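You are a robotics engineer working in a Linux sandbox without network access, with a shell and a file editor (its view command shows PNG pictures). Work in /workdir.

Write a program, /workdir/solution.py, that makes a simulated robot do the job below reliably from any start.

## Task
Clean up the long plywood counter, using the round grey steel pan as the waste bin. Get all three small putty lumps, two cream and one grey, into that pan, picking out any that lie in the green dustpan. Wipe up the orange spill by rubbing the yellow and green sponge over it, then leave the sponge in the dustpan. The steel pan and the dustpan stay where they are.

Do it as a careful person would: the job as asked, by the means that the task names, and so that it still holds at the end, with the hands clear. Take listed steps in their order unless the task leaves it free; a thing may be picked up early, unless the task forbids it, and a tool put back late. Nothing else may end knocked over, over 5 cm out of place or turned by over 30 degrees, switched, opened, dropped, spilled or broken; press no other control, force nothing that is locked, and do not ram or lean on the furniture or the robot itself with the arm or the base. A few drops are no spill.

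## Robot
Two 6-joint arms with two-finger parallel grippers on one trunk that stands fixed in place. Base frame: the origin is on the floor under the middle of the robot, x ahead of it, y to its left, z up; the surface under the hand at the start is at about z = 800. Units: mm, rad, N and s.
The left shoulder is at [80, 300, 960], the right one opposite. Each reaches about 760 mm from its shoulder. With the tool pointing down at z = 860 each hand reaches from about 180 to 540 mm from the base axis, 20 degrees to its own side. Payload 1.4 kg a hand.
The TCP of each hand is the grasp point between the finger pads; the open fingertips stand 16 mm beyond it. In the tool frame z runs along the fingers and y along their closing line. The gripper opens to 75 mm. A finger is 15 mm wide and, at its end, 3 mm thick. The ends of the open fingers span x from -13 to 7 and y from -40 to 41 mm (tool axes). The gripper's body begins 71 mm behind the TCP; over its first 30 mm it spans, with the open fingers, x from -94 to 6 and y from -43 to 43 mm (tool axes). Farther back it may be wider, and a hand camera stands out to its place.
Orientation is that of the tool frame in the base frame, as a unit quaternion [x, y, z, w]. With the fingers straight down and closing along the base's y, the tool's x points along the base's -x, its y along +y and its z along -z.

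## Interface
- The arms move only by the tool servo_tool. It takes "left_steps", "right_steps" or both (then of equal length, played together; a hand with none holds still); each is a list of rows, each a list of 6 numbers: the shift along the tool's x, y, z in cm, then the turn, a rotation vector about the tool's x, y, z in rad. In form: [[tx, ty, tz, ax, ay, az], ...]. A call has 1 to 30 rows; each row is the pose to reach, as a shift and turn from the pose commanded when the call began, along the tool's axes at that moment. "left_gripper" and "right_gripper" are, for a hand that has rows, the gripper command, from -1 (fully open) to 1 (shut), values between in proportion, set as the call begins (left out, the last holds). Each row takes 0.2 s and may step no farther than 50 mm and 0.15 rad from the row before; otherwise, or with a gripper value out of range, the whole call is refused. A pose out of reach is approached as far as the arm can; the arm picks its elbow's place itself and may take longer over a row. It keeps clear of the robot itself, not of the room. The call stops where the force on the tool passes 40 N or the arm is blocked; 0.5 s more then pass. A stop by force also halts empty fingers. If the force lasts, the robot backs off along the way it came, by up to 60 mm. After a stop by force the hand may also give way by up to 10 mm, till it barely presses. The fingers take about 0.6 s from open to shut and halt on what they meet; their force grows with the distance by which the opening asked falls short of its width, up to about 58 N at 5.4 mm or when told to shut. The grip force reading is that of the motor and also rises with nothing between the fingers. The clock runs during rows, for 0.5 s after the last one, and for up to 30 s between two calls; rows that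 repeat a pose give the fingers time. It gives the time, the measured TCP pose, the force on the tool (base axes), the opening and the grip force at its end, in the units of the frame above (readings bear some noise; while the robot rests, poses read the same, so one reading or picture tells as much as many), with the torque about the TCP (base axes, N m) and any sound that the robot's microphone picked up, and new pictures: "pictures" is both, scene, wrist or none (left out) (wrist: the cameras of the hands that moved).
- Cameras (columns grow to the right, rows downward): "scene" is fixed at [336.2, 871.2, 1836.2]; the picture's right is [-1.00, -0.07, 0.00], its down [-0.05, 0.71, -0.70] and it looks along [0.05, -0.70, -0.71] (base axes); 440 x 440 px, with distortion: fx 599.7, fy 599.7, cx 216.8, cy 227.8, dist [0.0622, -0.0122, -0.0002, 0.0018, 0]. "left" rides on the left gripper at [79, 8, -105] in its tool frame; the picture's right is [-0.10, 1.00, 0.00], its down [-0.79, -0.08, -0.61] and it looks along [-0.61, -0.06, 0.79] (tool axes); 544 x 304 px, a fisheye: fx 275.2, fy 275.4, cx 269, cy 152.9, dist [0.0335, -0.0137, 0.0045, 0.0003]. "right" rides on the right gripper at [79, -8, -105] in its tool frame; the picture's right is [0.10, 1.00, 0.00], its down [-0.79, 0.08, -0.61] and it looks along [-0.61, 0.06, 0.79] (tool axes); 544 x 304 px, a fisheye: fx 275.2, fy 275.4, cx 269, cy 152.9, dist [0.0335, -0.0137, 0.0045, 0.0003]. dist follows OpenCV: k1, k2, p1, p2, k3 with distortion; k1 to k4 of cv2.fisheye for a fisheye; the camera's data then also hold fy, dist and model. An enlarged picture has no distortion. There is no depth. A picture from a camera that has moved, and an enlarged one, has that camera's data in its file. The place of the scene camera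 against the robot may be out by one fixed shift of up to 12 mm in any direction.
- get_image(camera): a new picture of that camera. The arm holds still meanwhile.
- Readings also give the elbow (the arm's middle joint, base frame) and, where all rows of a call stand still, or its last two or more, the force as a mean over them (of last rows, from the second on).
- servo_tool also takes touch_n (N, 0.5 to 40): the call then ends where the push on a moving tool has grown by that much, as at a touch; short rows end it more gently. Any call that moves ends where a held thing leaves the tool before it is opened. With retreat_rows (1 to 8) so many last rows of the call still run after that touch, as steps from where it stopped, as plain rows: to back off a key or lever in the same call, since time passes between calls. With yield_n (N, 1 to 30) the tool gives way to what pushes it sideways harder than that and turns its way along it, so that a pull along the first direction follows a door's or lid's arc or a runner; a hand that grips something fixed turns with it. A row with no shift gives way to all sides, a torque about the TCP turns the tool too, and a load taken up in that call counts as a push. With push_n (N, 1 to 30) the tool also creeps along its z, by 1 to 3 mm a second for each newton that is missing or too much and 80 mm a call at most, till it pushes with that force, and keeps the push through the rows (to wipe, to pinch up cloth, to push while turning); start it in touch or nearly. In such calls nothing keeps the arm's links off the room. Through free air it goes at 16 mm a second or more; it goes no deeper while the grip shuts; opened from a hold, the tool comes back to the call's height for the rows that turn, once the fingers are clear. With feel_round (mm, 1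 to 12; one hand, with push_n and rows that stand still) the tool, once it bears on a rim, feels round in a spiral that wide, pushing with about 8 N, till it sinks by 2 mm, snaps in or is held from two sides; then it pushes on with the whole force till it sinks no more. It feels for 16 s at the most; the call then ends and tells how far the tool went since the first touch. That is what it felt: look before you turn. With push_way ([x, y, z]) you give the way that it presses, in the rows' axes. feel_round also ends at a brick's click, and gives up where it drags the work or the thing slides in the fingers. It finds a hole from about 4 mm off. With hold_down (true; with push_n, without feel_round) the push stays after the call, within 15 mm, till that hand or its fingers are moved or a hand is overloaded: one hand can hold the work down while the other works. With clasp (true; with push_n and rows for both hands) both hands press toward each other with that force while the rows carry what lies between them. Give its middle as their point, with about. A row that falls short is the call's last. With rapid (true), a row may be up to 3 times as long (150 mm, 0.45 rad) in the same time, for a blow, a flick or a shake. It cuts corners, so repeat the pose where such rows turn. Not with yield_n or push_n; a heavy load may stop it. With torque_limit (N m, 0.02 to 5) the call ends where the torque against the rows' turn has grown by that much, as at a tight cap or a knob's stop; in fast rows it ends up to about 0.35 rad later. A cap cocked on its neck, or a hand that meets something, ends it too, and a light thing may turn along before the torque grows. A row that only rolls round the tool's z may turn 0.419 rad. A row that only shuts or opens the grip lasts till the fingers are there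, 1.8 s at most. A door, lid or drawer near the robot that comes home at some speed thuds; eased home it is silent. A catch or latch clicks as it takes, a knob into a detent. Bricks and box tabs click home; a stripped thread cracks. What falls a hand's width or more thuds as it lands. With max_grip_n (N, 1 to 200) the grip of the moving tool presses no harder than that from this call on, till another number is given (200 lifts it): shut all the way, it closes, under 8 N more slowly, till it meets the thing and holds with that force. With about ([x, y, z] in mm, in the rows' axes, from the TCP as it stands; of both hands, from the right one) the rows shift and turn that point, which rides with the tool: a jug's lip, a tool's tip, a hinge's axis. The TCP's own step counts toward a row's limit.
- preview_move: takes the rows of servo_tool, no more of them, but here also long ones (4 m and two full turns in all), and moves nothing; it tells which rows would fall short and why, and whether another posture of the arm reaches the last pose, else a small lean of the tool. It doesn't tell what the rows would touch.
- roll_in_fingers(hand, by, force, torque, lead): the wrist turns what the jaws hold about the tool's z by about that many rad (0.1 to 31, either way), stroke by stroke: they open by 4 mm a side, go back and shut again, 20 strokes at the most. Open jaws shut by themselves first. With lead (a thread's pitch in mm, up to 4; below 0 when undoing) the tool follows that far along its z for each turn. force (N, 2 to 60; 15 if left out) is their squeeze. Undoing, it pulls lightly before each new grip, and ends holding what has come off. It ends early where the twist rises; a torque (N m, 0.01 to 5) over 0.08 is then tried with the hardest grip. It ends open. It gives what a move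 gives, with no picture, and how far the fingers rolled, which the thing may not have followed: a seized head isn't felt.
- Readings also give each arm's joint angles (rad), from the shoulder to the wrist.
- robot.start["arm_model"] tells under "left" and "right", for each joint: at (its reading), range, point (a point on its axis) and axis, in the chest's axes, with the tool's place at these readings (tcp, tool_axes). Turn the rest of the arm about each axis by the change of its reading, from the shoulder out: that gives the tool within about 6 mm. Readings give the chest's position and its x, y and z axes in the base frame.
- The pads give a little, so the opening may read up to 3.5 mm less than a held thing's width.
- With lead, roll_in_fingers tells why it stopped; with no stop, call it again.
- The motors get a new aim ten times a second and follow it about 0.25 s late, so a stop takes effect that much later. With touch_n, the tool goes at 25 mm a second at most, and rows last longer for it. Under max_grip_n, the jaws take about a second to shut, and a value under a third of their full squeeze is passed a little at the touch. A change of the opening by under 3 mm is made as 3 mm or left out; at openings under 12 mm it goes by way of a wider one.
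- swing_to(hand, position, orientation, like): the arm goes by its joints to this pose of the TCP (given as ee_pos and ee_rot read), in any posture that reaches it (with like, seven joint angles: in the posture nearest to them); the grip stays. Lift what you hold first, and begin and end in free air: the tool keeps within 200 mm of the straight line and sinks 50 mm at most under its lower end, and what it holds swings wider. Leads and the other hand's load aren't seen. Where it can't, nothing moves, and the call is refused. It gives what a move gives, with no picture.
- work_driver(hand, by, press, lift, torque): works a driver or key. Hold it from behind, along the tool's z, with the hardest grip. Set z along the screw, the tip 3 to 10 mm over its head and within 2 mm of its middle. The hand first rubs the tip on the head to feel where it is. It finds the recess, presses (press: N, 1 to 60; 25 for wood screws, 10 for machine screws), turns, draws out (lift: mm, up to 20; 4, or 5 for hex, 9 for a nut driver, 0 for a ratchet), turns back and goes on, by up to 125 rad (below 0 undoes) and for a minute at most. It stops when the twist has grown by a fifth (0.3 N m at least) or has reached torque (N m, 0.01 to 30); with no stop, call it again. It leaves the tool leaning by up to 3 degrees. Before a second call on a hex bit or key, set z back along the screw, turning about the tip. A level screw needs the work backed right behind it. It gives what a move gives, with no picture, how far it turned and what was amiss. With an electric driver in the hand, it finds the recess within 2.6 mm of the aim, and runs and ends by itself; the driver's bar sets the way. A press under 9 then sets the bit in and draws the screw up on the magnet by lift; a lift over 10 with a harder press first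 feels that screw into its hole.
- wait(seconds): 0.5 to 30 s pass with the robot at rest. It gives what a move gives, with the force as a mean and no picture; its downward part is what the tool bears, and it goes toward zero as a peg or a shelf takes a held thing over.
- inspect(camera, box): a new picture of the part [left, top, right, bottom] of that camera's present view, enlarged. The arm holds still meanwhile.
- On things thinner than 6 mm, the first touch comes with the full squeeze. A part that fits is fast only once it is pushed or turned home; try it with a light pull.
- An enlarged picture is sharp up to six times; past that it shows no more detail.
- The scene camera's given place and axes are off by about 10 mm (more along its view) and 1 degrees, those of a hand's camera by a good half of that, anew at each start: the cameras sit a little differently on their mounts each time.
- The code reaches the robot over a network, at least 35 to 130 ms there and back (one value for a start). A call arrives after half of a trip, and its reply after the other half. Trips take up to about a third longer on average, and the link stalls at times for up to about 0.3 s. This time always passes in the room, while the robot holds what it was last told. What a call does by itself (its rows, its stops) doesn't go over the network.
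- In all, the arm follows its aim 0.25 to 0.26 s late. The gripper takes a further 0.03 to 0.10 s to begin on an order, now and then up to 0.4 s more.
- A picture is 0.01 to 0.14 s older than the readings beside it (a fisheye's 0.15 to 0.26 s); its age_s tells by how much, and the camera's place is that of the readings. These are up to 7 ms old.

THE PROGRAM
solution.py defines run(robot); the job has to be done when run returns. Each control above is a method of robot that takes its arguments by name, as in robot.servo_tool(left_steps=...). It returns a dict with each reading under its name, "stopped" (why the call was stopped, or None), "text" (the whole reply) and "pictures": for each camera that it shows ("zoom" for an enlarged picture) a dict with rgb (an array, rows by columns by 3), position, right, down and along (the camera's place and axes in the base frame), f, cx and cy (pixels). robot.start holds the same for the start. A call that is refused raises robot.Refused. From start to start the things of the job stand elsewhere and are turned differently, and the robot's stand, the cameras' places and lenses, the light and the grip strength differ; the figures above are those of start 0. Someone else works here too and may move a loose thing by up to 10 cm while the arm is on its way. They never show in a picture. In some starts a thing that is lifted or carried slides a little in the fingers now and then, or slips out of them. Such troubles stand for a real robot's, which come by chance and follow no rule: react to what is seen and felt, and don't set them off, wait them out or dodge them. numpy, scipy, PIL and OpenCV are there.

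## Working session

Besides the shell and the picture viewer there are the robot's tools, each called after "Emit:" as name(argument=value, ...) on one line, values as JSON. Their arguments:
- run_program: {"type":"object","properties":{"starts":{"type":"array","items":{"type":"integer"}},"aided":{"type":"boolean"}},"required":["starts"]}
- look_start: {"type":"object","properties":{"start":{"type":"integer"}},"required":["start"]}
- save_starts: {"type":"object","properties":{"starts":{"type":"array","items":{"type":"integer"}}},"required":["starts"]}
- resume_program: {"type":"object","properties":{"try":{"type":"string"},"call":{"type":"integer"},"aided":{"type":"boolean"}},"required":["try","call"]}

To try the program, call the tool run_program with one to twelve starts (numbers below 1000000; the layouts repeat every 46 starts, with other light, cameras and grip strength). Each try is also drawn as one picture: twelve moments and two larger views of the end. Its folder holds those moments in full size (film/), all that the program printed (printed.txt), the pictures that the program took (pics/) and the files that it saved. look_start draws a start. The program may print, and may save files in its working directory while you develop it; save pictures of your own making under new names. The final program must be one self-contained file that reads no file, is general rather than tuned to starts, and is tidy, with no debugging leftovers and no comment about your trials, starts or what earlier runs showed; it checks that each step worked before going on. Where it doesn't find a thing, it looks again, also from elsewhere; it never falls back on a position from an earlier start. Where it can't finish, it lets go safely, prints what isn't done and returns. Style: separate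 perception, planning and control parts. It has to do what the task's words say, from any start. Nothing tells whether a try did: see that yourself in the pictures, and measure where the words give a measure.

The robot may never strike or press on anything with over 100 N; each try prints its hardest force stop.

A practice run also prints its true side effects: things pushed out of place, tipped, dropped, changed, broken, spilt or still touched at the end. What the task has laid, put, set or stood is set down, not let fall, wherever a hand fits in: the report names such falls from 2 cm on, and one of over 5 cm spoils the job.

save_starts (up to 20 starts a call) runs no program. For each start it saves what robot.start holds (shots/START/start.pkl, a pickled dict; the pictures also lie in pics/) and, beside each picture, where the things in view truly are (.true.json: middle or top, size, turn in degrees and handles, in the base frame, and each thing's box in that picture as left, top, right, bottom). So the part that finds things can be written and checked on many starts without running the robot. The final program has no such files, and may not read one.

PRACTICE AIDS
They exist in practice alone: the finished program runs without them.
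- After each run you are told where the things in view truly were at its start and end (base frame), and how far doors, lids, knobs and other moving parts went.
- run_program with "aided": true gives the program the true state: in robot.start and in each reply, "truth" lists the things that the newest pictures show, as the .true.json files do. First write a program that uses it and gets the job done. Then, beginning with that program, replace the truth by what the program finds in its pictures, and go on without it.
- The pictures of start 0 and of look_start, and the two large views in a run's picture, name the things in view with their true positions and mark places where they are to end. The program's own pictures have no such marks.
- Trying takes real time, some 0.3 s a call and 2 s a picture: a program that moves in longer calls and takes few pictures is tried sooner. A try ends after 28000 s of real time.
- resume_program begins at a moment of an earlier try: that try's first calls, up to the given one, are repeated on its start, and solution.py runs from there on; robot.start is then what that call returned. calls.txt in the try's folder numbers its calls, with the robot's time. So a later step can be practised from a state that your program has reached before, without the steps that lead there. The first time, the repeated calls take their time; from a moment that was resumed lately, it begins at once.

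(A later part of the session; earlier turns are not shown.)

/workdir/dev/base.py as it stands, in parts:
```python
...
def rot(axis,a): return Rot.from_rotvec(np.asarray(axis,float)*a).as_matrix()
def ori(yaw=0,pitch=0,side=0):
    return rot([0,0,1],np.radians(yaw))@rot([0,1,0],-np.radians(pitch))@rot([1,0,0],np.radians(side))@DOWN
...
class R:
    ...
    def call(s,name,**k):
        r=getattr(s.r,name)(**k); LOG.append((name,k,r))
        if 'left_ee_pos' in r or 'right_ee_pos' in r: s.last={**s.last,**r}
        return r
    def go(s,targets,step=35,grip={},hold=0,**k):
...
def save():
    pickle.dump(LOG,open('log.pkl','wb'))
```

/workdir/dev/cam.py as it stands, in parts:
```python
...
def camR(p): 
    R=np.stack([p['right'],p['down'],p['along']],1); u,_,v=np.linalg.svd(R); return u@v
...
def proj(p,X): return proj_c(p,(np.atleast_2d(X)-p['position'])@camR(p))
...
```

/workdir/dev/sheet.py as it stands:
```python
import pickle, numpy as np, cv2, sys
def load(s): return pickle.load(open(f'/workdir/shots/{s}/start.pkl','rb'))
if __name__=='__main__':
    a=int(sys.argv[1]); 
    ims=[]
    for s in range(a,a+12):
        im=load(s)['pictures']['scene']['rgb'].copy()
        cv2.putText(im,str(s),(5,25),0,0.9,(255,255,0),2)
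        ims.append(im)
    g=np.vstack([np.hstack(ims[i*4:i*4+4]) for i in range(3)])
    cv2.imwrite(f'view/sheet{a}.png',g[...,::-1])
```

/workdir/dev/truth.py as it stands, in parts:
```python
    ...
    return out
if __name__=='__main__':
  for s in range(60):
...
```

View /workdir/runs/004_start0/film.png

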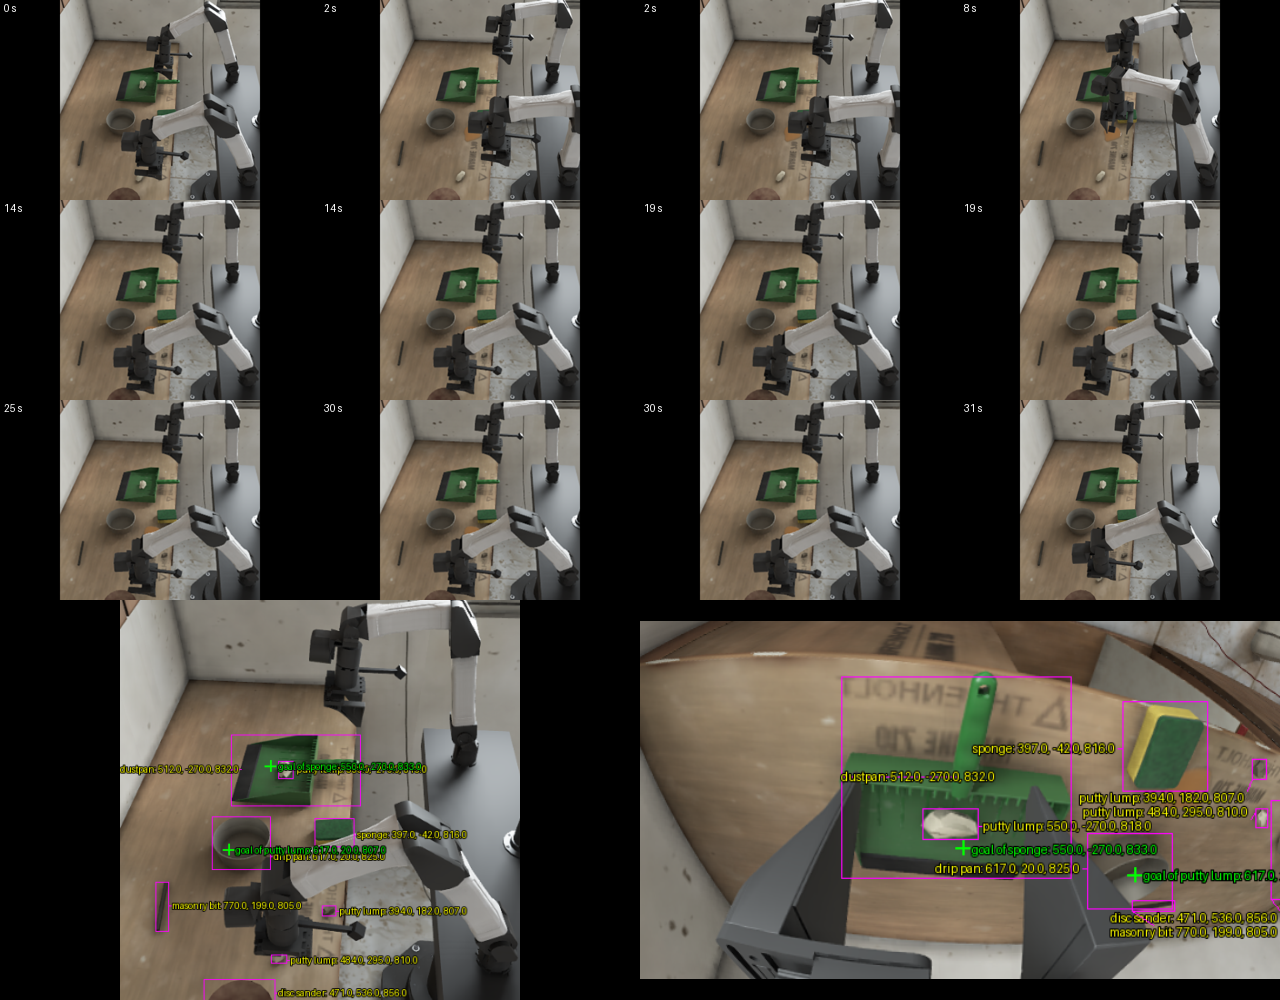

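```bash
cd /workdir; cat > dev/tile.py <<'E'
import sys,cv2,numpy as np
def tile(ims,cols,out='/workdir/view/w.png',scale=1):
    H=max(i.shape[0] for i in ims); W=max(i.shape[1] for i in ims)
    rows=(len(ims)+cols-1)//cols; g=np.zeros((rows*H,cols*W,3),np.uint8)
    for k,i in enumerate(ims):
        if i.ndim==2: i=cv2.cvtColor(i,cv2.COLOR_GRAY2RGB)
        g[k//cols*H:k//cols*H+i.shape[0],k%cols*W:k%cols*W+i.shape[1]]=i
    if scale!=1: g=cv2.resize(g,None,fx=scale,fy=scale,interpolation=cv2.INTER_AREA if scale<1 else cv2.INTER_CUBIC)
    cv2.imwrite(out,g[...,::-1])
if __name__=='__main__':
    cols=int(sys.argv[1]); ims=[]
    for f in sys.argv[2:]:
        i=cv2.imread(f)[...,::-1].copy(); cv2.putText(i,f.split('/')[-1][:-4],(3,14),0,0.5,(255,255,0),1); ims.append(i)
    tile(ims,cols)
E
P=runs/004_start0/pics; python3 dev/tile.py 3 $P/00[1-4]_left.png $P/00[1-4]_right.png $P/029_left.png; cp view/w.png view/w1.png; python3 dev/tile.py 2 $P/00[56]_zoom.png
```

```text
(no output)
```

View /workdir/view/w1.png

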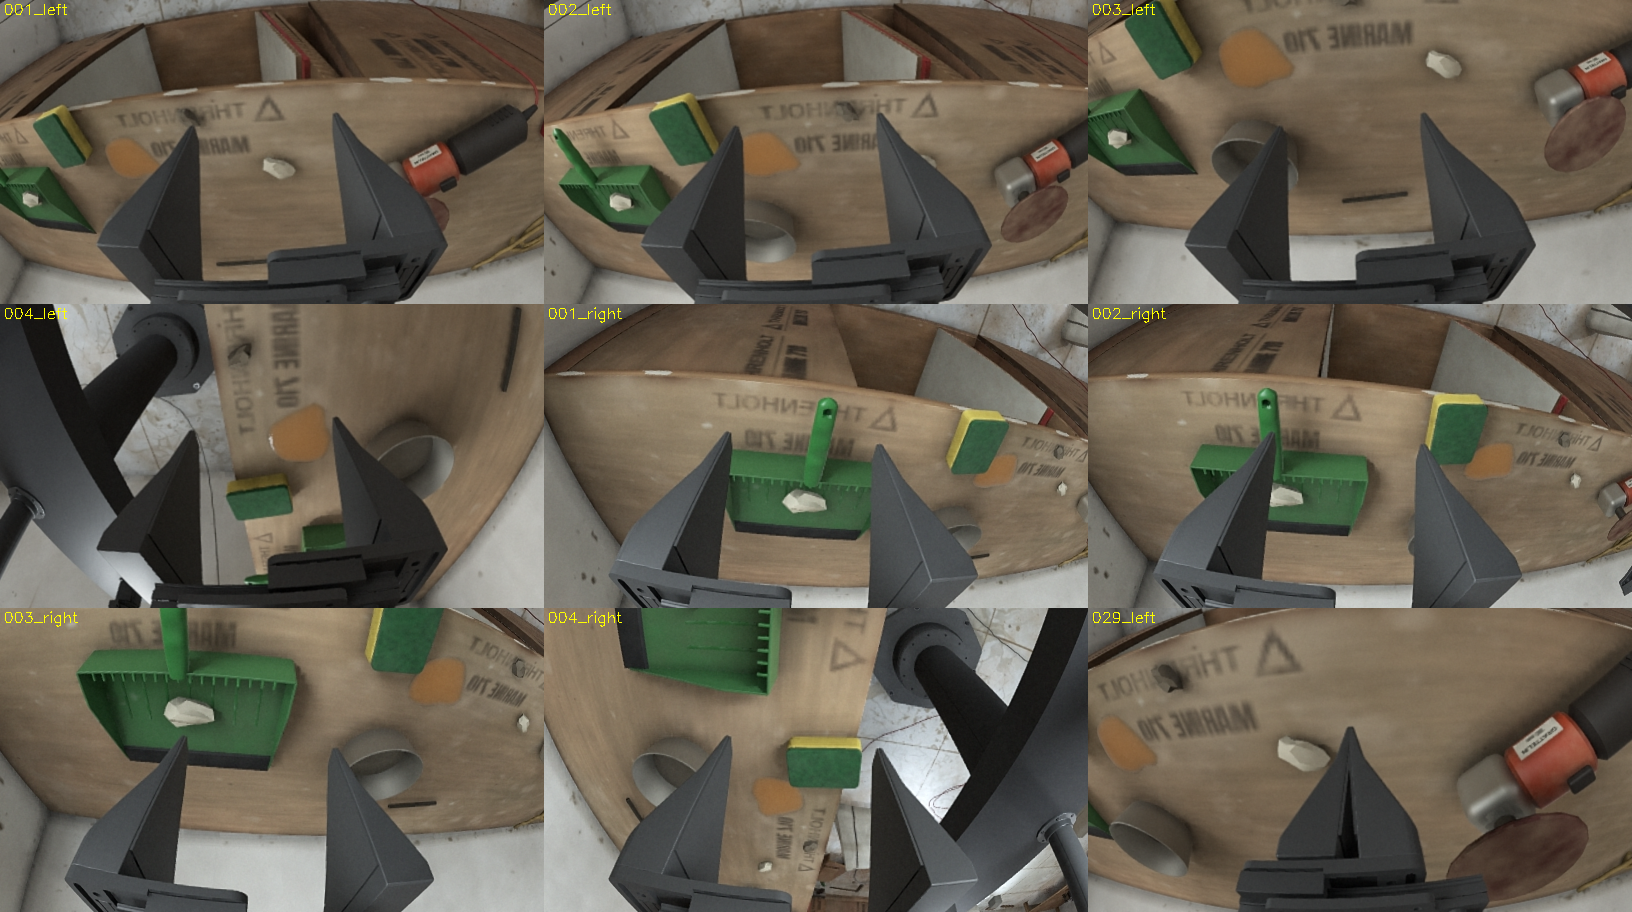

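View /workdir/view/w.png

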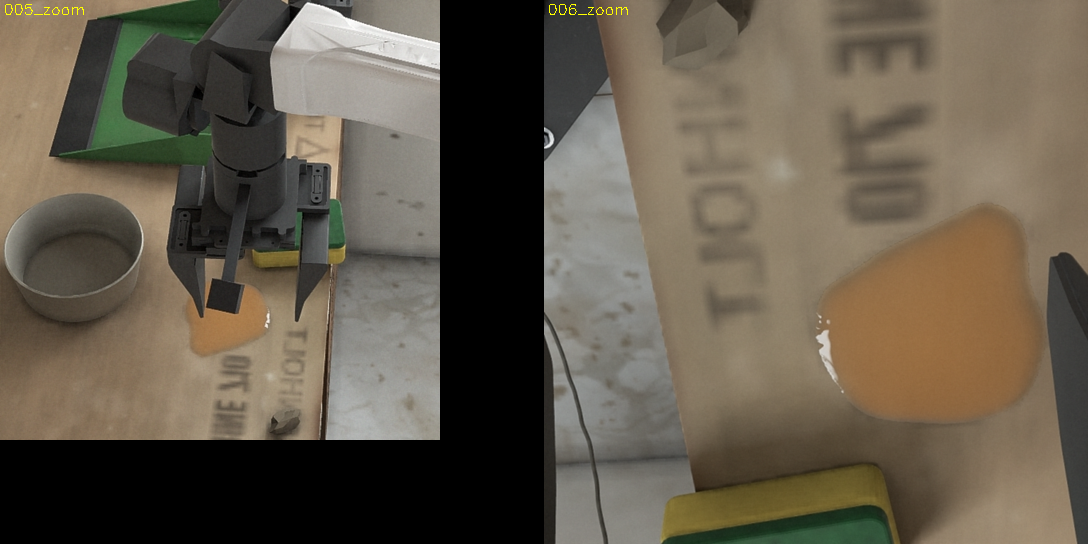

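```bash
cd /workdir; cat > dev/e2.py <<'E'
def box_of(p,X,r):
    Rc=np.stack([p['right'],p['down'],p['along']],1); c=(np.array(X)-p['position'])@Rc
    u=p['cx']+p['f']*c[0]/c[2]; v=p['cy']+p['f']*c[1]/c[2]; k=p['f']*r/c[2]
    return [int(max(0,u-k)),int(max(0,v-k)),int(min(439,u+k)),int(min(439,v+k))]
def run(robot):
    a=R(robot); sc=robot.start['pictures']['scene']
    try:
        a.go({'left':([300,420,1020],ori(0,0)),'right':([350,-300,1000],ori(0,0))})
        P=np.array([470,60,1000.])
        Q=ori(0,0,45)
        a.go({'right':(P,Q)})
        for g in (-1,1):
            a.go({'right':(P,Q)},grip={'right':g},hold=3)
            a.call('inspect',camera='scene',box=box_of(sc,P-Q[:,2]*90,170))
        Q=Q@rot([0,0,1],-1.57)
        a.go({'right':(P,Q)})
        for g in (1,-1):
            a.go({'right':(P,Q)},grip={'right':g},hold=3)
            a.call('inspect',camera='scene',box=box_of(sc,P-Q[:,2]*90,170))
    finally: save()
E
cat dev/base.py dev/e2.py > solution.py
```

```text
(no output)
```

Emit:
run_program(starts=[0])

```text
start 0: the program ran to its end; ended at 13 s after 11 calls; force stops 0; side effects: sponge was laid on the spill, not wiped over it; picture: runs/005_start0/film.png
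truly, at the start (base frame, mm): putty lump middle [550.0, -270.0, 818.0], turned -90.0 degrees; drip pan middle [617.0, 20.0, 825.0], turned 158.0 degrees; putty lump middle [484.0, 295.0, 810.0], turned 60.0 degrees; putty lump middle [394.0, 182.0, 807.0], turned -145.0 degrees; sponge middle [397.0, -42.0, 816.0]; dustpan middle [512.0, -270.0, 832.0], turned 0.0 degrees; disc sander switch middle [476.0, 530.0, 871.0], slid to -0.0 (shut 0.0, open 12.0); disc sander middle [473.0, 536.0, 856.0], turned -58.0 degrees; masonry bit middle [770.0, 199.0, 805.0], turned -82.0 degrees
truly, at the end (base frame, mm): putty lump middle [550.0, -270.0, 818.0], turned -90.0 degrees; drip pan middle [617.0, 20.0, 825.0], turned 158.0 degrees; putty lump middle [484.0, 295.0, 810.0], turned 60.0 degrees; putty lump middle [394.0, 182.0, 807.0], turned -145.0 degrees; sponge middle [397.0, -42.0, 816.0]; dustpan middle [512.0, -270.0, 832.0], turned 0.0 degrees; disc sander switch middle [476.0, 530.0, 871.0], slid to -0.0 (shut 0.0, open 12.0); disc sander middle [473.0, 536.0, 856.0], turned -58.0 degrees; masonry bit middle [770.0, 199.0, 805.0], turned -82.0 degrees; chalk line reel middle [423.0, 795.0, 813.0], turned -80.0 degrees
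truly, parts that move: disc sander switch slides from 0 (shut) to 12 (open) mm: -0 at the start, -0 to -0 on the way, -0 at the end
t1.8 left cmd [ 300.  420. 1020.] err [-0.3 -0.5 -6.1] rot [-0.2  0.8  0.3] F [0.0, -0.9, -2.8] gap 75.0 gf 0.0 stop None
t1.8 right cmd [ 350. -300. 1000.] err [ 0.1  0.2 -4.5] rot [-0.5  0.8  0.3] F [-1.4, 0.2, -2.1] gap 75.0 gf 0.0 stop None
t4.6 right cmd [ 470.   60. 1000.] err [ 0.2 -3.6 -6.9] rot [-1.   0.9 -0.4] F [8.1, 3.7, 1.0] gap 75.0 gf 0.0 stop None
t6.1 right cmd [ 470.   60. 1000.] err [ 2.4 -2.2 -9. ] rot [-0.8  0.6 -0.2] F [7.3, 3.9, 1.9] gap 75.0 gf 0.1 stop None
t8.0 right cmd [ 470.   60. 1000.] err [ 1.7 -1.7 -4.9] rot [-0.6  0.6 -0.2] F [4.1, 2.3, 0.2] gap 0.0 gf 42.2 stop None
t9.4 right cmd [ 470.   60. 1000.] err [ 1.6 -0.8  4. ] rot [  1.4  55.2 -55.7] F [-4.1, -4.0, -0.2] gap 0.0 gf 42.0 stop None
t10.8 right cmd [ 470.   60. 1000.] err [ 0.3 -1.5  3.6] rot [  1.   55.3 -55.9] F [-4.4, -2.3, -0.4] gap 0.0 gf 41.3 stop None
t12.8 right cmd [ 470.   60. 1000.] err [ 0.2 -1.6  3.5] rot [  1.   55.3 -55.6] F [-2.7, -2.6, 0.2] gap 75.0 gf 0.1 stop None
```

```bash
cd /workdir; python3 - <<'E'
import sys,pickle; sys.path.insert(0,'dev')
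from cam import *; from tile import tile
from scipy.spatial.transform import Rotation as Rot
L=pickle.load(open('runs/005_start0/log.pkl','rb'))
ims=[];last=None
for n,k,r in L:
    if 'right_ee_pos' in r: last=r
    if n=='inspect' and len(ims)<2:
        p=r['pictures']['zoom']; P=np.array(last['right_ee_pos']); Q=Rot.from_quat(last['right_ee_rot']).as_matrix()
        xs=np.arange(-150,150,0.5); zs=np.arange(-260,60,0.5)
        X,Z=np.meshgrid(xs,zs); W=P+X[...,None]*Q[:,0]+Z[...,None]*Q[:,2]
        uv=proj(p,W.reshape(-1,3)).astype(np.float32).reshape(*X.shape,2)
        im=cv2.remap(p['rgb'],uv[...,0],uv[...,1],cv2.INTER_LINEAR)
        im=(255*(im/255.)**0.6).astype(np.uint8)
        for x in range(-140,150,20): im[:,int((x+150)*2)]=im[:,int((x+150)*2)]*0.6+np.array([100,100,0])*(x%100==0)
        for z in range(-260,60,20): im[int((z+260)*2)]=im[int((z+260)*2)]*0.6+np.array([100,100,0])*(z%100==0)
        ims.append(im); print(Q.T@p['along'], last['right_joint angles'])
print(last['right_joint angles'])
tile(ims,2)
E
```

```text
[-0.06238272 -0.99787351  0.01919755] [0.487, 1.063, 0.0, 0.387, 1.269, 0.906, 0.644]
[-0.06237515 -0.99794967  0.01474787] [0.487, 1.08, 0.0, 0.339, 1.299, 0.901, 0.646]
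[0.499, 1.077, 0.0, 0.291, 1.307, 0.901, 0.468]
```

View /workdir/view/w.png

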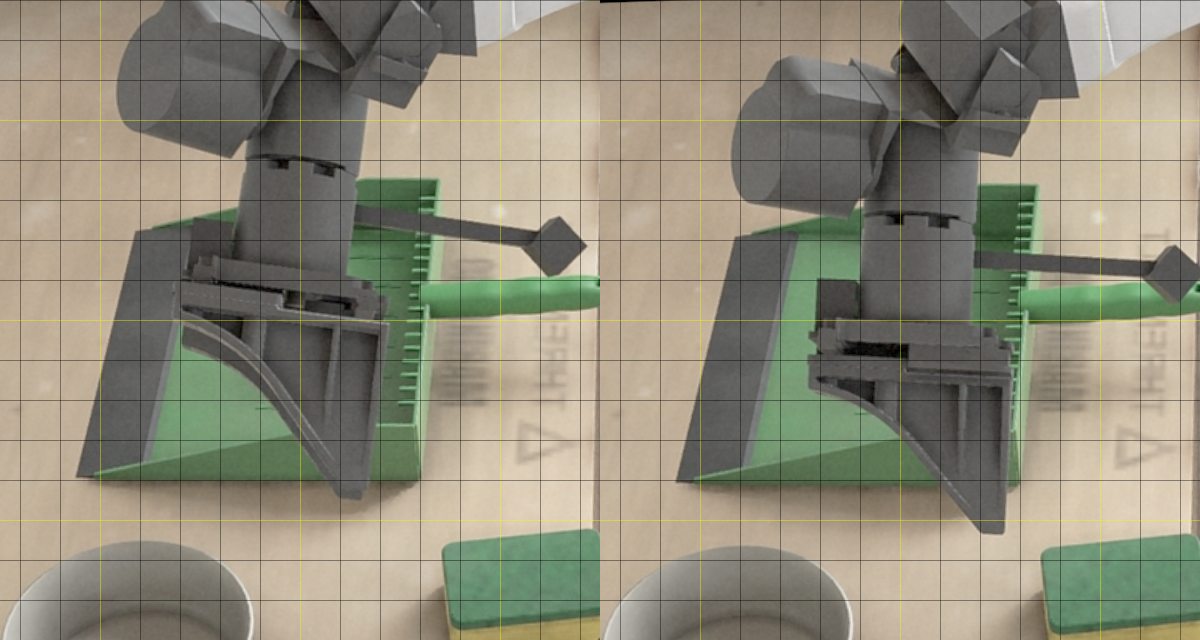

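```bash
cd /workdir; ls runs/005_start0/pics runs/005_start0/film; cat runs/005_start0/calls.txt;  cat runs/005_start0/pics/*zoom.json; P=runs/005_start0/pics; python3 dev/tile.py 4 $P/*_zoom.png
```

```text
runs/005_start0/film:
00_0s.png
01_0s.png
02_6s.png
03_6s.png
04_6s.png
05_6s.png
06_13s.png
07_13s.png
08_13s.png
09_13s.png
10_13s.png
11_13s.png

runs/005_start0/pics:
000_left.json
000_left.png
000_right.json
000_right.png
000_scene.json
000_scene.png
005_zoom.json
005_zoom.png
007_zoom.json
007_zoom.png
010_zoom.json
010_zoom.png
013_zoom.json
013_zoom.png
1 1.8 s servo_tool
2 4.6 s servo_tool
3 6.1 s servo_tool
4 6.2 s inspect
5 8.0 s servo_tool
6 8.2 s inspect
7 9.4 s servo_tool
8 10.8 s servo_tool
9 10.9 s inspect
10 12.8 s servo_tool
11 12.9 s inspect
{"position": [336.2, 871.2, 1836.2], "right": [-0.9973, -0.0737, 0.0], "down": [-0.0523, 0.7075, -0.7048], "along": [0.0519, -0.7028, -0.7095], "f": 1511.9, "cx": 309.9, "cy": 326.1, "age_s": 0.095}{"position": [336.2, 871.2, 1836.2], "right": [-0.9973, -0.0737, 0.0], "down": [-0.0523, 0.7075, -0.7048], "along": [0.0519, -0.7028, -0.7095], "f": 1511.9, "cx": 309.9, "cy": 326.1, "age_s": 0.102}{"position": [336.2, 871.2, 1836.2], "right": [-0.9973, -0.0737, 0.0], "down": [-0.0523, 0.7075, -0.7048], "along": [0.0519, -0.7028, -0.7095], "f": 1511.9, "cx": 309.9, "cy": 326.1, "age_s": 0.121}{"position": [336.2, 871.2, 1836.2], "right": [-0.9973, -0.0737, 0.0], "down": [-0.0523, 0.7075, -0.7048], "along": [0.0519, -0.7028, -0.7095], "f": 1511.9, "cx": 309.9, "cy": 326.1, "age_s": 0.104}
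```

View /workdir/view/w.png

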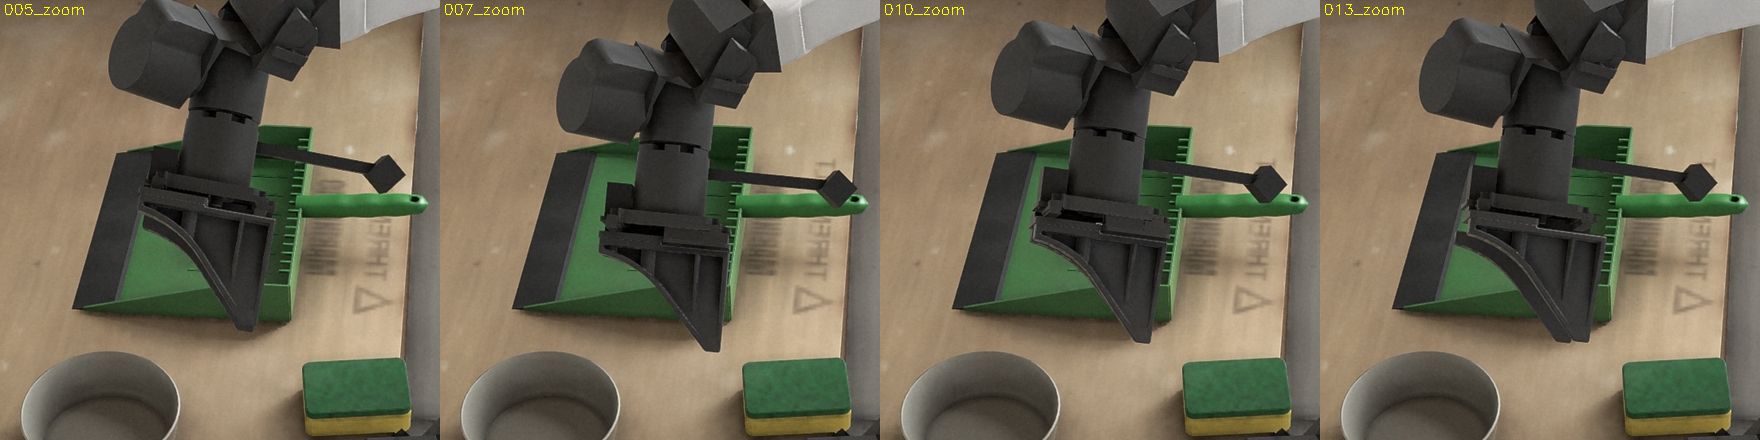

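```bash
cd /workdir; python3 - <<'E'
import sys,pickle; sys.path.insert(0,'dev')
L=pickle.load(open('runs/005_start0/log.pkl','rb'))
for i,(n,k,r) in enumerate(L):
    if i in (2,3,4,5,7,8): print(i,n,len(k.get('right_steps',[])),[l for l in r['text'].split('\n') if not l.startswith('left') and not l.startswith('chest')])
E
```

```text
2 servo_tool 11 ['t: 4.6', 'right_ee_pos: [470.2, 56.4, 993.1]', 'right_ee_rot: [0.006, 0.927, 0.375, -0.006]', 'right_contact_force: [8.1, 3.7, 1.0]', 'right_moment: [-0.11, 0.0, 0.02]', 'right_finger_gap: 75.0', 'right_gripper_force: 0.0', 'right_joint angles: [0.487, 1.047, 0.0, 0.408, 1.269, 0.906, 0.644]', 'right_elbow: [280.1, -184.0, 1092.0]', "right joints allow a turn about the tool's z of: [1.396, 0.0]"]
3 servo_tool 4 ['t: 6.1', 'right_ee_pos: [472.4, 57.8, 991.0]', 'right_ee_rot: [0.004, 0.927, 0.376, -0.004]', 'right_contact_force: [7.3, 3.9, 1.9]', 'right_mean force: [8.42, 4.01, 0.86]', 'right_moment: [-0.1, 0.02, 0.02]', 'right_finger_gap: 75.0', 'right_gripper_force: 0.1', 'right_joint angles: [0.487, 1.063, 0.0, 0.387, 1.269, 0.906, 0.644]', 'right_elbow: [282.1, -182.9, 1087.9]', "right joints allow a turn about the tool's z of: [1.396, 0.0]"]
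4 inspect 0 ['2.52 times; it has an f, cx and cy of its own']
5 servo_tool 4 ['t: 8.0', 'right_ee_pos: [471.7, 58.3, 995.1]', 'right_ee_rot: [0.004, 0.926, 0.378, -0.004]', 'right_contact_force: [4.1, 2.3, 0.2]', 'right_mean force: [4.1, 1.69, 0.01]', 'right_moment: [0.01, 0.07, -0.01]', 'right_finger_gap: 0.0', 'right_gripper_force: 42.2', 'right_joint angles: [0.487, 1.08, 0.0, 0.339, 1.299, 0.901, 0.646]', 'right_elbow: [283.0, -181.9, 1084.1]', "right joints allow a turn about the tool's z of: [1.396, 0.0]"]
7 servo_tool 16 ['t: 9.4', 'right_ee_pos: [471.6, 59.2, 1004.0]', 'right_ee_rot: [-0.089, 0.917, 0.386, 0.048]', 'right_contact_force: [-4.1, -4.0, -0.2]', 'right_moment: [0.1, 0.0, 0.04]', 'right_finger_gap: 0.0', 'right_gripper_force: 42.0', 'right_joint angles: [0.497, 1.065, 0.0, 0.318, 1.285, 0.902, 0.471]', 'right_elbow: [280.0, -180.2, 1088.0]', "right hand out of reach, approached as far as the arm can: row 3 (row 3: the arm can't take that pose from this posture; short by 2.0 mm and 0.105 rad)", "right joints allow a turn about the tool's z of: [1.571, -0.175]"]
8 servo_tool 4 ['t: 10.8', 'right_ee_pos: [470.3, 58.5, 1003.6]', 'right_ee_rot: [-0.088, 0.918, 0.384, 0.045]', 'right_contact_force: [-4.4, -2.3, -0.4]', 'right_mean force: [-4.25, -2.74, -0.37]', 'right_moment: [0.07, -0.05, 0.02]', 'right_finger_gap: 0.0', 'right_gripper_force: 41.3', 'right_joint angles: [0.497, 1.068, 0.0, 0.312, 1.295, 0.902, 0.471]', 'right_elbow: [280.9, -180.2, 1086.9]', "right joints allow a turn about the tool's z of: [1.571, -0.175]"]
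```

```bash
cd /workdir; python3 - <<'E'
import sys,pickle; sys.path.insert(0,'dev')
L=pickle.load(open('runs/004_start0/log.pkl','rb'))
print(L[2][2]['truth'][:3]); print(L[2][2]['pictures']['left'].keys()); print(L[2][2].keys())
E
cat shots/0/pics/000_left.true.json
```

```text
[{'name': 'putty lump', 'centre': [550.0, -270.0, 818.0], 'size': [70.0, 38.0, 28.0], 'yaw': -90.0, 'tilt': 0, 'foot_top_z': [804.0, 832.0]}, {'name': 'drip pan', 'centre': [617.0, 20.0, 825.0], 'size': [140.0, 136.0, 51.0], 'yaw': 158.0, 'tilt': 0, 'foot_top_z': [800.0, 851.0]}, {'name': 'putty lump', 'centre': [484.0, 295.0, 810.0], 'size': [50.0, 28.0, 20.0], 'yaw': 60.0, 'tilt': 0, 'foot_top_z': [800.0, 820.0]}]
dict_keys(['position', 'right', 'down', 'along', 'f', 'cx', 'cy', 'fy', 'dist', 'model', 'age_s', 'rgb'])
dict_keys(['stopped', 'text', 't', 'left_ee_pos', 'left_ee_rot', 'left_contact_force', 'left_moment', 'left_finger_gap', 'left_gripper_force', 'left_joint angles', 'left_elbow', 'right_ee_pos', 'right_ee_rot', 'right_contact_force', 'right_moment', 'right_finger_gap', 'right_gripper_force', 'right_joint angles', 'right_elbow', "left joints allow a turn about the tool's z of", "right joints allow a turn about the tool's z of", 'chest position', 'chest axes', 'truth', 'pictures'])
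{"time_s": 0.0, "things": [{"name": "putty lump", "centre": [550.0, -270.0, 818.0], "size": [70.0, 38.0, 28.0], "yaw": -90.0, "tilt": 0, "foot_top_z": [804.0, 832.0], "box": [-30, 193, -10, 215]}, {"name": "drip pan", "centre": [617.0, 20.0, 825.0], "size": [140.0, 136.0, 51.0], "yaw": 158.0, "tilt": 0, "foot_top_z": [800.0, 851.0], "box": [43, 204, 131, 287]}, {"name": "putty lump", "centre": [484.0, 295.0, 810.0], "size": [50.0, 28.0, 20.0], "yaw": 60.0, "tilt": 0, "foot_top_z": [800.0, 820.0], "box": [245, 150, 297, 186]}, {"name": "putty lump", "centre": [394.0, 182.0, 807.0], "size": [36.0, 20.0, 14.0], "yaw": -145.0, "tilt": 0, "foot_top_z": [800.0, 814.0], "box": [106, 71, 146, 106]}, {"name": "sponge", "centre": [397.0, -42.0, 816.0], "corners": [[446.0, -65.0, 803.0], [437.0, -6.0, 817.0], [348.0, -19.0, 829.0], [357.0, -78.0, 803.0]], "top_z": 832.0, "box": [-50, 71, 28, 168]}, {"name": "dustpan", "centre": [512.0, -270.0, 832.0], "size": [343.0, 245.0, 64.0], "yaw": 0.0, "tilt": 0, "foot_top_z": [800.0, 864.0], "handles": [[393.0, -270.0, 849.0]], "box": [-53, 163, 49, 248]}, {"name": "disc sander switch", "centre": [476.0, 530.0, 871.0], "moves": "slides", "axis": [0.53, -0.85, 0.0], "now": -0.0, "shut_open": [0.0, 12.0], "box": [511, 179, 535, 206]}, {"name": "disc sander", "centre": [473.0, 536.0, 856.0], "size": [291.0, 122.0, 112.0], "yaw": -58.0, "tilt": 4, "foot_top_z": [796.0, 916.0], "box": [394, 33, 585, 307]}, {"name": "masonry bit", "centre": [770.0, 199.0, 805.0], "size": [130.0, 10.0, 10.0], "yaw": -82.0, "tilt": 15, "foot_top_z": [799.0, 811.0]}]}
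```

```bash
cd /workdir; cat > dev/boxpose.py <<'E'
import sys,json,pickle; sys.path.insert(0,'/workdir/dev')
from sheet import load; from cam import *
from scipy.optimize import least_squares
from scipy.spatial.transform import Rotation as Rot
np.set_printoptions(precision=1,suppress=True,linewidth=200)
def corners(t):
    if 'corners' in t:
        c=np.array(t['corners']); return np.r_[np.c_[c[:,:2],[800]*4],np.c_[c[:,:2],[832]*4]]
    s=np.array(t['size'])/2; k=np.array([[a,b,c] for a in(-1,1) for b in(-1,1) for c in(-1,1)])*s
    return Rot.from_euler('z',t['yaw'],degrees=True).apply(k)+t['centre']
def moved(p,x):
    R=Rot.from_rotvec(x[3:]).as_matrix()@camR(p); q=dict(p); q.update(position=p['position']+x[:3],right=R[:,0],down=R[:,1],along=R[:,2]); return q
def fit(s,c):
    p=load(s)['pictures'][c]
    T=[t for t in json.load(open(f'/workdir/shots/{s}/pics/000_{c}.true.json'))['things'] if 'box' in t and t['name'] in('putty lump','sponge','drip pan','dustpan')]
    def res(x):
        q=moved(p,x); r=[]
        for t in T:
            uv=proj(q,corners(t)); r+=list(np.r_[uv.min(0),uv.max(0)]-t['box'])
        return np.r_[r,x[:3]/20,x[3:]/0.1]
    o=least_squares(res,np.zeros(6),loss='soft_l1',x_scale=[1,1,1,.004,.004,.004])
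    return moved(p,o.x),o.x,o.fun[:-6],len(T)
if __name__=='__main__':
    for s in range(14):
        l=f'{s} '
        for c in ['left','right']:
            q,x,r,n=fit(s,c); l+=f"{c} n{n} {x[:3]} {np.degrees(x[3:])} rms {np.sqrt((r**2).mean()):.1f}  "
        print(l)
E
python3 dev/boxpose.py
```

```text
0 left n6 [-14.2   6.7  15.8] [-0.4 -2.3  0.8] rms 19.5  right n6 [-52.7  30.2  45.9] [-4.5 -1.9 -2.7] rms 15.1  
1 left n5 [ 5.4 16.9 29.6] [-0.6  8.   0.4] rms 23.4  right n5 [13.5 18.4 38.8] [-6.7  4.9 -1.2] rms 19.6  
2 left n6 [33.6 22.6 15.7] [-0.3  8.4 -2.2] rms 25.0  right n6 [16.3 11.6 47.4] [-3.1  8.1  0.1] rms 16.0  
3 left n6 [ 8.5 24.1  8.4] [-0.3  0.5 -3.9] rms 20.9  right n5 [-69.2   2.7 133.9] [-3.9  5.4 -8.2] rms 11.8  
4 left n6 [-45.9  -6.    7.6] [ 2.9 -8.7 -0.7] rms 21.9  right n5 [21.8  9.4 32.2] [-4.2  3.3 -0.4] rms 19.4  
5 left n5 [-8.3  9.3 -2.2] [ 0.9 -0.9 -0.7] rms 21.8  right n6 [-37.9  13.   55.1] [-2.7 -0.4 -2.2] rms 14.1  
6 left n5 [19.4  4.3 42.8] [ 2.1  8.4 -3.1] rms 23.1  right n4 [-100.1   10.6   10.5] [-5.8 -8.2 -7.5] rms 11.5  
7 left n6 [ 4.5  3.3 17.8] [ 1.1  1.2 -2.3] rms 22.1  right n4 [-73.7  22.1  85.5] [-2.6  2.6 -5.6] rms 10.0  
8 left n5 [12.2  8.4 53.2] [3.3 4.9 0.2] rms 28.9  right n5 [15.2 16.1 20.7] [-2.2  3.7 -1.8] rms 18.4  
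9 left n6 [15.4 30.4 15.8] [-5.6  5.4  2.7] rms 24.9  right n5 [ 4.8  4.6 16.6] [ 1.9  0.7 -2.5] rms 16.7  
10 left n6 [-26.5 -15.2   9.1] [ 4.1 -1.7  0.9] rms 32.8  right n6 [-6.4 15.  39.4] [-4.4  4.3  0.6] rms 16.5  
11 left n6 [-5.   4.2  0.3] [ 2.5 -1.9 -2.9] rms 19.9  right n5 [-139.1   54.    -9.8] [ -4.2 -12.6  -4.9] rms 8.6  
12 left n5 [-13.7   1.7   5.1] [-0.4 -1.8  0.9] rms 21.5  right n6 [-10.5 -10.8  34.4] [-1.   4.1 -2.2] rms 19.0  
13 left n5 [-1.6 35.  43. ] [-4.8  5.5  3.1] rms 19.1  right n6 [-20.7  22.5  69.4] [-7.6  5.7 -1.7] rms 13.7  
```

```bash
cd /workdir; cat >> dev/base.py <<'E'
def ik(h,p,Q):
    W=np.asarray(p,float)-Q@[44,0,166.3]; b=np.array([60,300 if h=='left' else -300,960.])
    az=np.arctan2(W[1]-b[1],W[0]-b[0]); r=np.array([np.cos(az),np.sin(az),0]); n=np.array([-r[1],r[0],0])
    z=Q[:,2]; q5=np.arcsin(z@n); d=z-(z@n)*n; d/=np.linalg.norm(d)
    J=W-74*d-b-20*r; jr,jz=J@r,J[2]; D=np.hypot(jr,jz)
    c=(D*D-264**2-252.3**2)/(2*264*252.3); bend=np.arccos(np.clip(c,-1,1))
    q1=np.arctan2(jr,jz)-np.arctan2(252.3*np.sin(bend),264+252.3*np.cos(bend)); q3=bend+0.2405
    q4=np.arctan2(d@r,d[2])%(2*np.pi)-q1-q3
    x0=np.cross(n,d); q6=np.arctan2(np.cross(x0,Q[:,0])@z,x0@Q[:,0])
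    return D,np.array([az,q1,q3,q4,q5,q6])
E
python3 - <<'E'
import sys; sys.path.insert(0,'dev')
from base import *
np.set_printoptions(precision=3)
for f,h in(('runs/005_start0/log.pkl','right'),('runs/004_start0/log.pkl','left')):
  for n,k,r in pickle.load(open(f,'rb'))[:8]:
    if h+'_ee_pos' in r: print(ik(h,r[h+'_ee_pos'],Rot.from_quat(r[h+'_ee_rot']).as_matrix()),r[h+'_joint angles'])
for pitch in (30,35,40,45,50):
    print(pitch,ik('right',[617,20,900],ori(30,pitch)))
E
```

```text
(np.float64(396.5309772699112), array([ 0.005,  0.467,  1.631,  1.056, -0.006, -0.005])) [0.005, 0.468, 0.0, 1.63, 1.058, 1.578, -0.005]
(np.float64(420.1087033840053), array([ 0.005,  0.252,  1.482,  1.422, -0.008, -0.001])) [0.005, 0.251, 0.0, 1.482, 1.421, 1.578, -0.002]
(np.float64(514.1343757187943), array([0.486, 1.04 , 0.424, 1.26 , 0.666, 0.645])) [0.487, 1.047, 0.0, 0.408, 1.269, 0.906, 0.644]
(np.float64(514.9622589126448), array([0.486, 1.065, 0.385, 1.271, 0.666, 0.643])) [0.487, 1.063, 0.0, 0.387, 1.269, 0.906, 0.644]
(np.float64(515.6281138555831), array([0.487, 1.078, 0.343, 1.295, 0.669, 0.646])) [0.487, 1.08, 0.0, 0.339, 1.299, 0.901, 0.646]
(np.float64(515.563667981407), array([0.498, 1.05 , 0.347, 1.268, 0.669, 0.473])) [0.497, 1.065, 0.0, 0.318, 1.285, 0.902, 0.471]
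(np.float64(397.46741499196804), array([ 0.004,  0.465,  1.625,  1.051, -0.008,  0.006])) [-0.003, 0.466, 0.0, 1.625, 1.051, 1.564, -0.005]
(np.float64(381.59217880300946), array([-0.001,  0.048,  1.719,  1.382, -0.004,  0.003])) [0.002, 0.049, 0.0, 1.717, 1.382, 1.567, -0.002]
(np.float64(408.6865308271959), array([-0.487,  0.177,  1.556,  1.402, -0.008, -0.481])) [0.489, 0.178, 0.0, 1.555, 1.403, 1.564, 0.483]
(np.float64(454.9134331911113), array([-0.265,  0.411,  1.226,  1.341,  0.038, -0.264])) [0.265, 0.412, 0.0, 1.225, 1.342, 1.611, 0.265]
(np.float64(463.246215868383), array([-0.379,  0.48 ,  1.155,  1.505, -0.003,  1.181])) [0.379, 0.48, 0.0, 1.154, 1.506, 1.569, -1.182]
(np.float64(427.5378039757853), array([0.118, 0.539, 1.431, 1.157, 0.004, 0.13 ])) [-0.117, 0.541, 0.0, 1.428, 1.159, 1.574, -0.129]
30 (np.float64(566.476560402402), array([ 0.521,  1.266,  0.24 ,  1.112,  0.001, -0.002]))
35 (np.float64(545.2374549945974), array([ 0.521,  1.269,  0.24 ,  1.021,  0.001, -0.002]))
40 (np.float64(524.2510404676241), array([ 0.521,  1.276,  0.24 ,  0.927,  0.002, -0.002]))
45 (np.float64(503.71849740482435), array([ 0.521,  1.071,  0.683,  0.602,  0.002, -0.002]))
50 (np.float64(483.86365008051126), array([ 0.521,  0.955,  0.953,  0.361,  0.002, -0.002]))
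```

```bash
cd /workdir; cat > dev/e3.py <<'E'
def run(robot):
    a=R(robot)
    try:
        a.go({'left':([300,420,1020],ori(0,0)),'right':([350,-300,1000],ori(0,0))})
        for P,Q in (([470,60,1000.],ori(0,0,45)),([617,20,940.],ori(30,48)),([617,20,940.],ori(30,55)),([400,-200,940.],ori(0,0))):
            print(ik('right',P,Q))
            a.go({'right':(P,Q)},pictures='wrist')
            for i in range(2): a.call('get_image',camera='right')
            a.go({'right':(P,Q)},hold=3,pictures='wrist')
            a.call('wait',seconds=2)
            a.call('get_image',camera='right')
            a.go({'right':(P,Q)},grip={'right':1},hold=3,pictures='wrist')
            a.call('wait',seconds=2)
            a.call('get_image',camera='right')
            a.go({'right':(P,Q)},grip={'right':-1},hold=3,pictures='wrist')
            a.call('wait',seconds=2)
            a.call('get_image',camera='right')
    finally: save()
E
cat dev/base.py dev/e3.py > solution.py
```

```text
(no output)
```

Emit:
run_program(starts=[0], aided=true)

```text
start 0: the program ran to its end; ended at 63 s after 49 calls; force stops 0; side effects: sponge was laid on the spill, not wiped over it; picture: runs/006_start0/film.png
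truly, at the start (base frame, mm): putty lump middle [550.0, -270.0, 818.0], turned -90.0 degrees; drip pan middle [617.0, 20.0, 825.0], turned 158.0 degrees; putty lump middle [484.0, 295.0, 810.0], turned 60.0 degrees; putty lump middle [394.0, 182.0, 807.0], turned -145.0 degrees; sponge middle [397.0, -42.0, 816.0]; dustpan middle [512.0, -270.0, 832.0], turned 0.0 degrees; disc sander switch middle [476.0, 530.0, 871.0], slid to -0.0 (shut 0.0, open 12.0); disc sander middle [473.0, 536.0, 856.0], turned -58.0 degrees; masonry bit middle [770.0, 199.0, 805.0], turned -82.0 degrees
truly, at the end (base frame, mm): putty lump middle [550.0, -270.0, 818.0], turned -90.0 degrees; drip pan middle [617.0, 20.0, 825.0], turned 158.0 degrees; putty lump middle [484.0, 295.0, 810.0], turned 60.0 degrees; putty lump middle [394.0, 182.0, 807.0], turned -145.0 degrees; sponge middle [397.0, -42.0, 816.0]; dustpan middle [512.0, -270.0, 832.0], turned 0.0 degrees; disc sander switch middle [476.0, 530.0, 871.0], slid to -0.0 (shut 0.0, open 12.0); disc sander middle [473.0, 536.0, 856.0], turned -58.0 degrees; chalk line reel middle [423.0, 795.0, 813.0], turned -80.0 degrees
truly, parts that move: disc sander switch slides from 0 (shut) to 12 (open) mm: -0 at the start, -0 to -0 on the way, -0 at the end
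1] rot [-0.2  0.8  0.3] F [0.0, -0.9, -2.8] gap 75.0 gf 0.0 stop None
t1.8 right cmd [ 350. -300. 1000.] err [ 0.1  0.2 -4.5] rot [-0.5  0.8  0.3] F [-1.4, 0.2, -2.1] gap 75.0 gf 0.0 stop None
(np.float64(514.6916211513127), array([0.5, 1. , 0.4, 1.3, 0.7, 0.6]))
t4.6 right cmd [ 470.   60. 1000.] err [ 0.2 -3.6 -6.9] rot [-1.   0.9 -0.4] F [8.1, 3.7, 1.0] gap 75.0 gf 0.0 stop None
t6.3 right cmd [ 470.   60. 1000.] err [ 2.4 -2.  -9. ] rot [-1.   0.5 -0.3] F [7.3, 3.1, 2.4] gap 75.0 gf 0.1 stop None
t11.1 right cmd [ 470.   60. 1000.] err [ 1.8 -1.9  0.9] rot [-0.1 -0.7 -0.2] F [-7.7, -3.1, -3.4] gap 0.0 gf 41.7 stop None
t15.7 right cmd [ 470.   60. 1000.] err [ 2.6 -1.1  1.6] rot [ 0.  -0.7 -0.2] F [0.1, 0.1, 0.5] gap 74.7 gf 0.1 stop None
(np.float64(504.0406215036026), array([ 0.5,  1. ,  0.7,  0.6,  0. , -0. ]))
t19.6 right cmd [617.  20. 940.] err [-135.    35.5   58.3] rot [27.3 49.4 -7.3] F [-4.5, -3.5, -0.5] gap 74.7 gf 0.0 stop None
t21.2 right cmd [617.  20. 940.] err [-134.1   35.9   57.5] rot [27.3 49.3 -7.3] F [-4.0, -2.4, -0.9] gap 74.7 gf 0.0 stop None
t25.9 right cmd [617.  20. 940.] err [-134.5   34.8   48.4] rot [26.5 50.1 -7.9] F [-1.5, -1.8, -1.1] gap 0.0 gf 44.6 stop None
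t30.6 right cmd [617.  20. 940.] err [-134.9   34.8   52.1] rot [26.5 49.8 -7.7] F [1.9, 0.6, 1.1] gap 74.4 gf 0.2 stop None
(np.float64(476.3122535904482), array([ 0.5,  0.9,  1. ,  0.3,  0. , -0. ]))
t34.4 right cmd [617.  20. 940.] err [-132.5   35.8   55. ] rot [27.  48.6 -6.7] F [4.2, 0.6, 1.5] gap 74.4 gf 0.0 stop None
t36.1 right cmd [617.  20. 940.] err [-136.6   33.6   54.7] rot [26.6 49.2 -7. ] F [-11.4, -5.6, -4.5] gap 74.4 gf 0.0 stop None
t40.7 right cmd [617.  20. 940.] err [-135.3   34.9   55.9] rot [26.8 49.1 -7.1] F [-4.6, -2.8, -1.9] gap 0.0 gf 44.8 stop None
t45.2 right cmd [617.  20. 940.] err [-135.7   34.8   56. ] rot [26.6 49.5 -7.3] F [-5.8, -2.8, -1.7] gap 74.4 gf 0.2 stop None
(np.float64(436.48115615691194), array([0.3, 0.5, 1.4, 1.3, 0. , 0.3]))
t49.7 right cmd [ 400. -200.  940.] err [ -0.2 171.3  83. ] rot [36.7 13.3 -3.5] F [6.3, 1.7, 1.0] gap 74.4 gf 0.2 stop None
t51.3 right cmd [ 400. -200.  940.] err [  0.1 171.   82.9] rot [36.7 13.3 -3.5] F [1.0, 0.7, -0.4] gap 74.4 gf 0.0 stop None
t55.9 right cmd [ 400. -200.  940.] err [ -0.5 170.9  82.7] rot [36.7 13.3 -3.6] F [4.4, 1.5, 0.1] gap 0.0 gf 40.0 stop None
t60.5 right cmd [ 400. -200.  940.] err [ -0.4 170.6  82.9] rot [36.7 13.4 -3.5] F [1.2, 0.5, -0.5] gap 75.0 gf 0.1 stop None
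```

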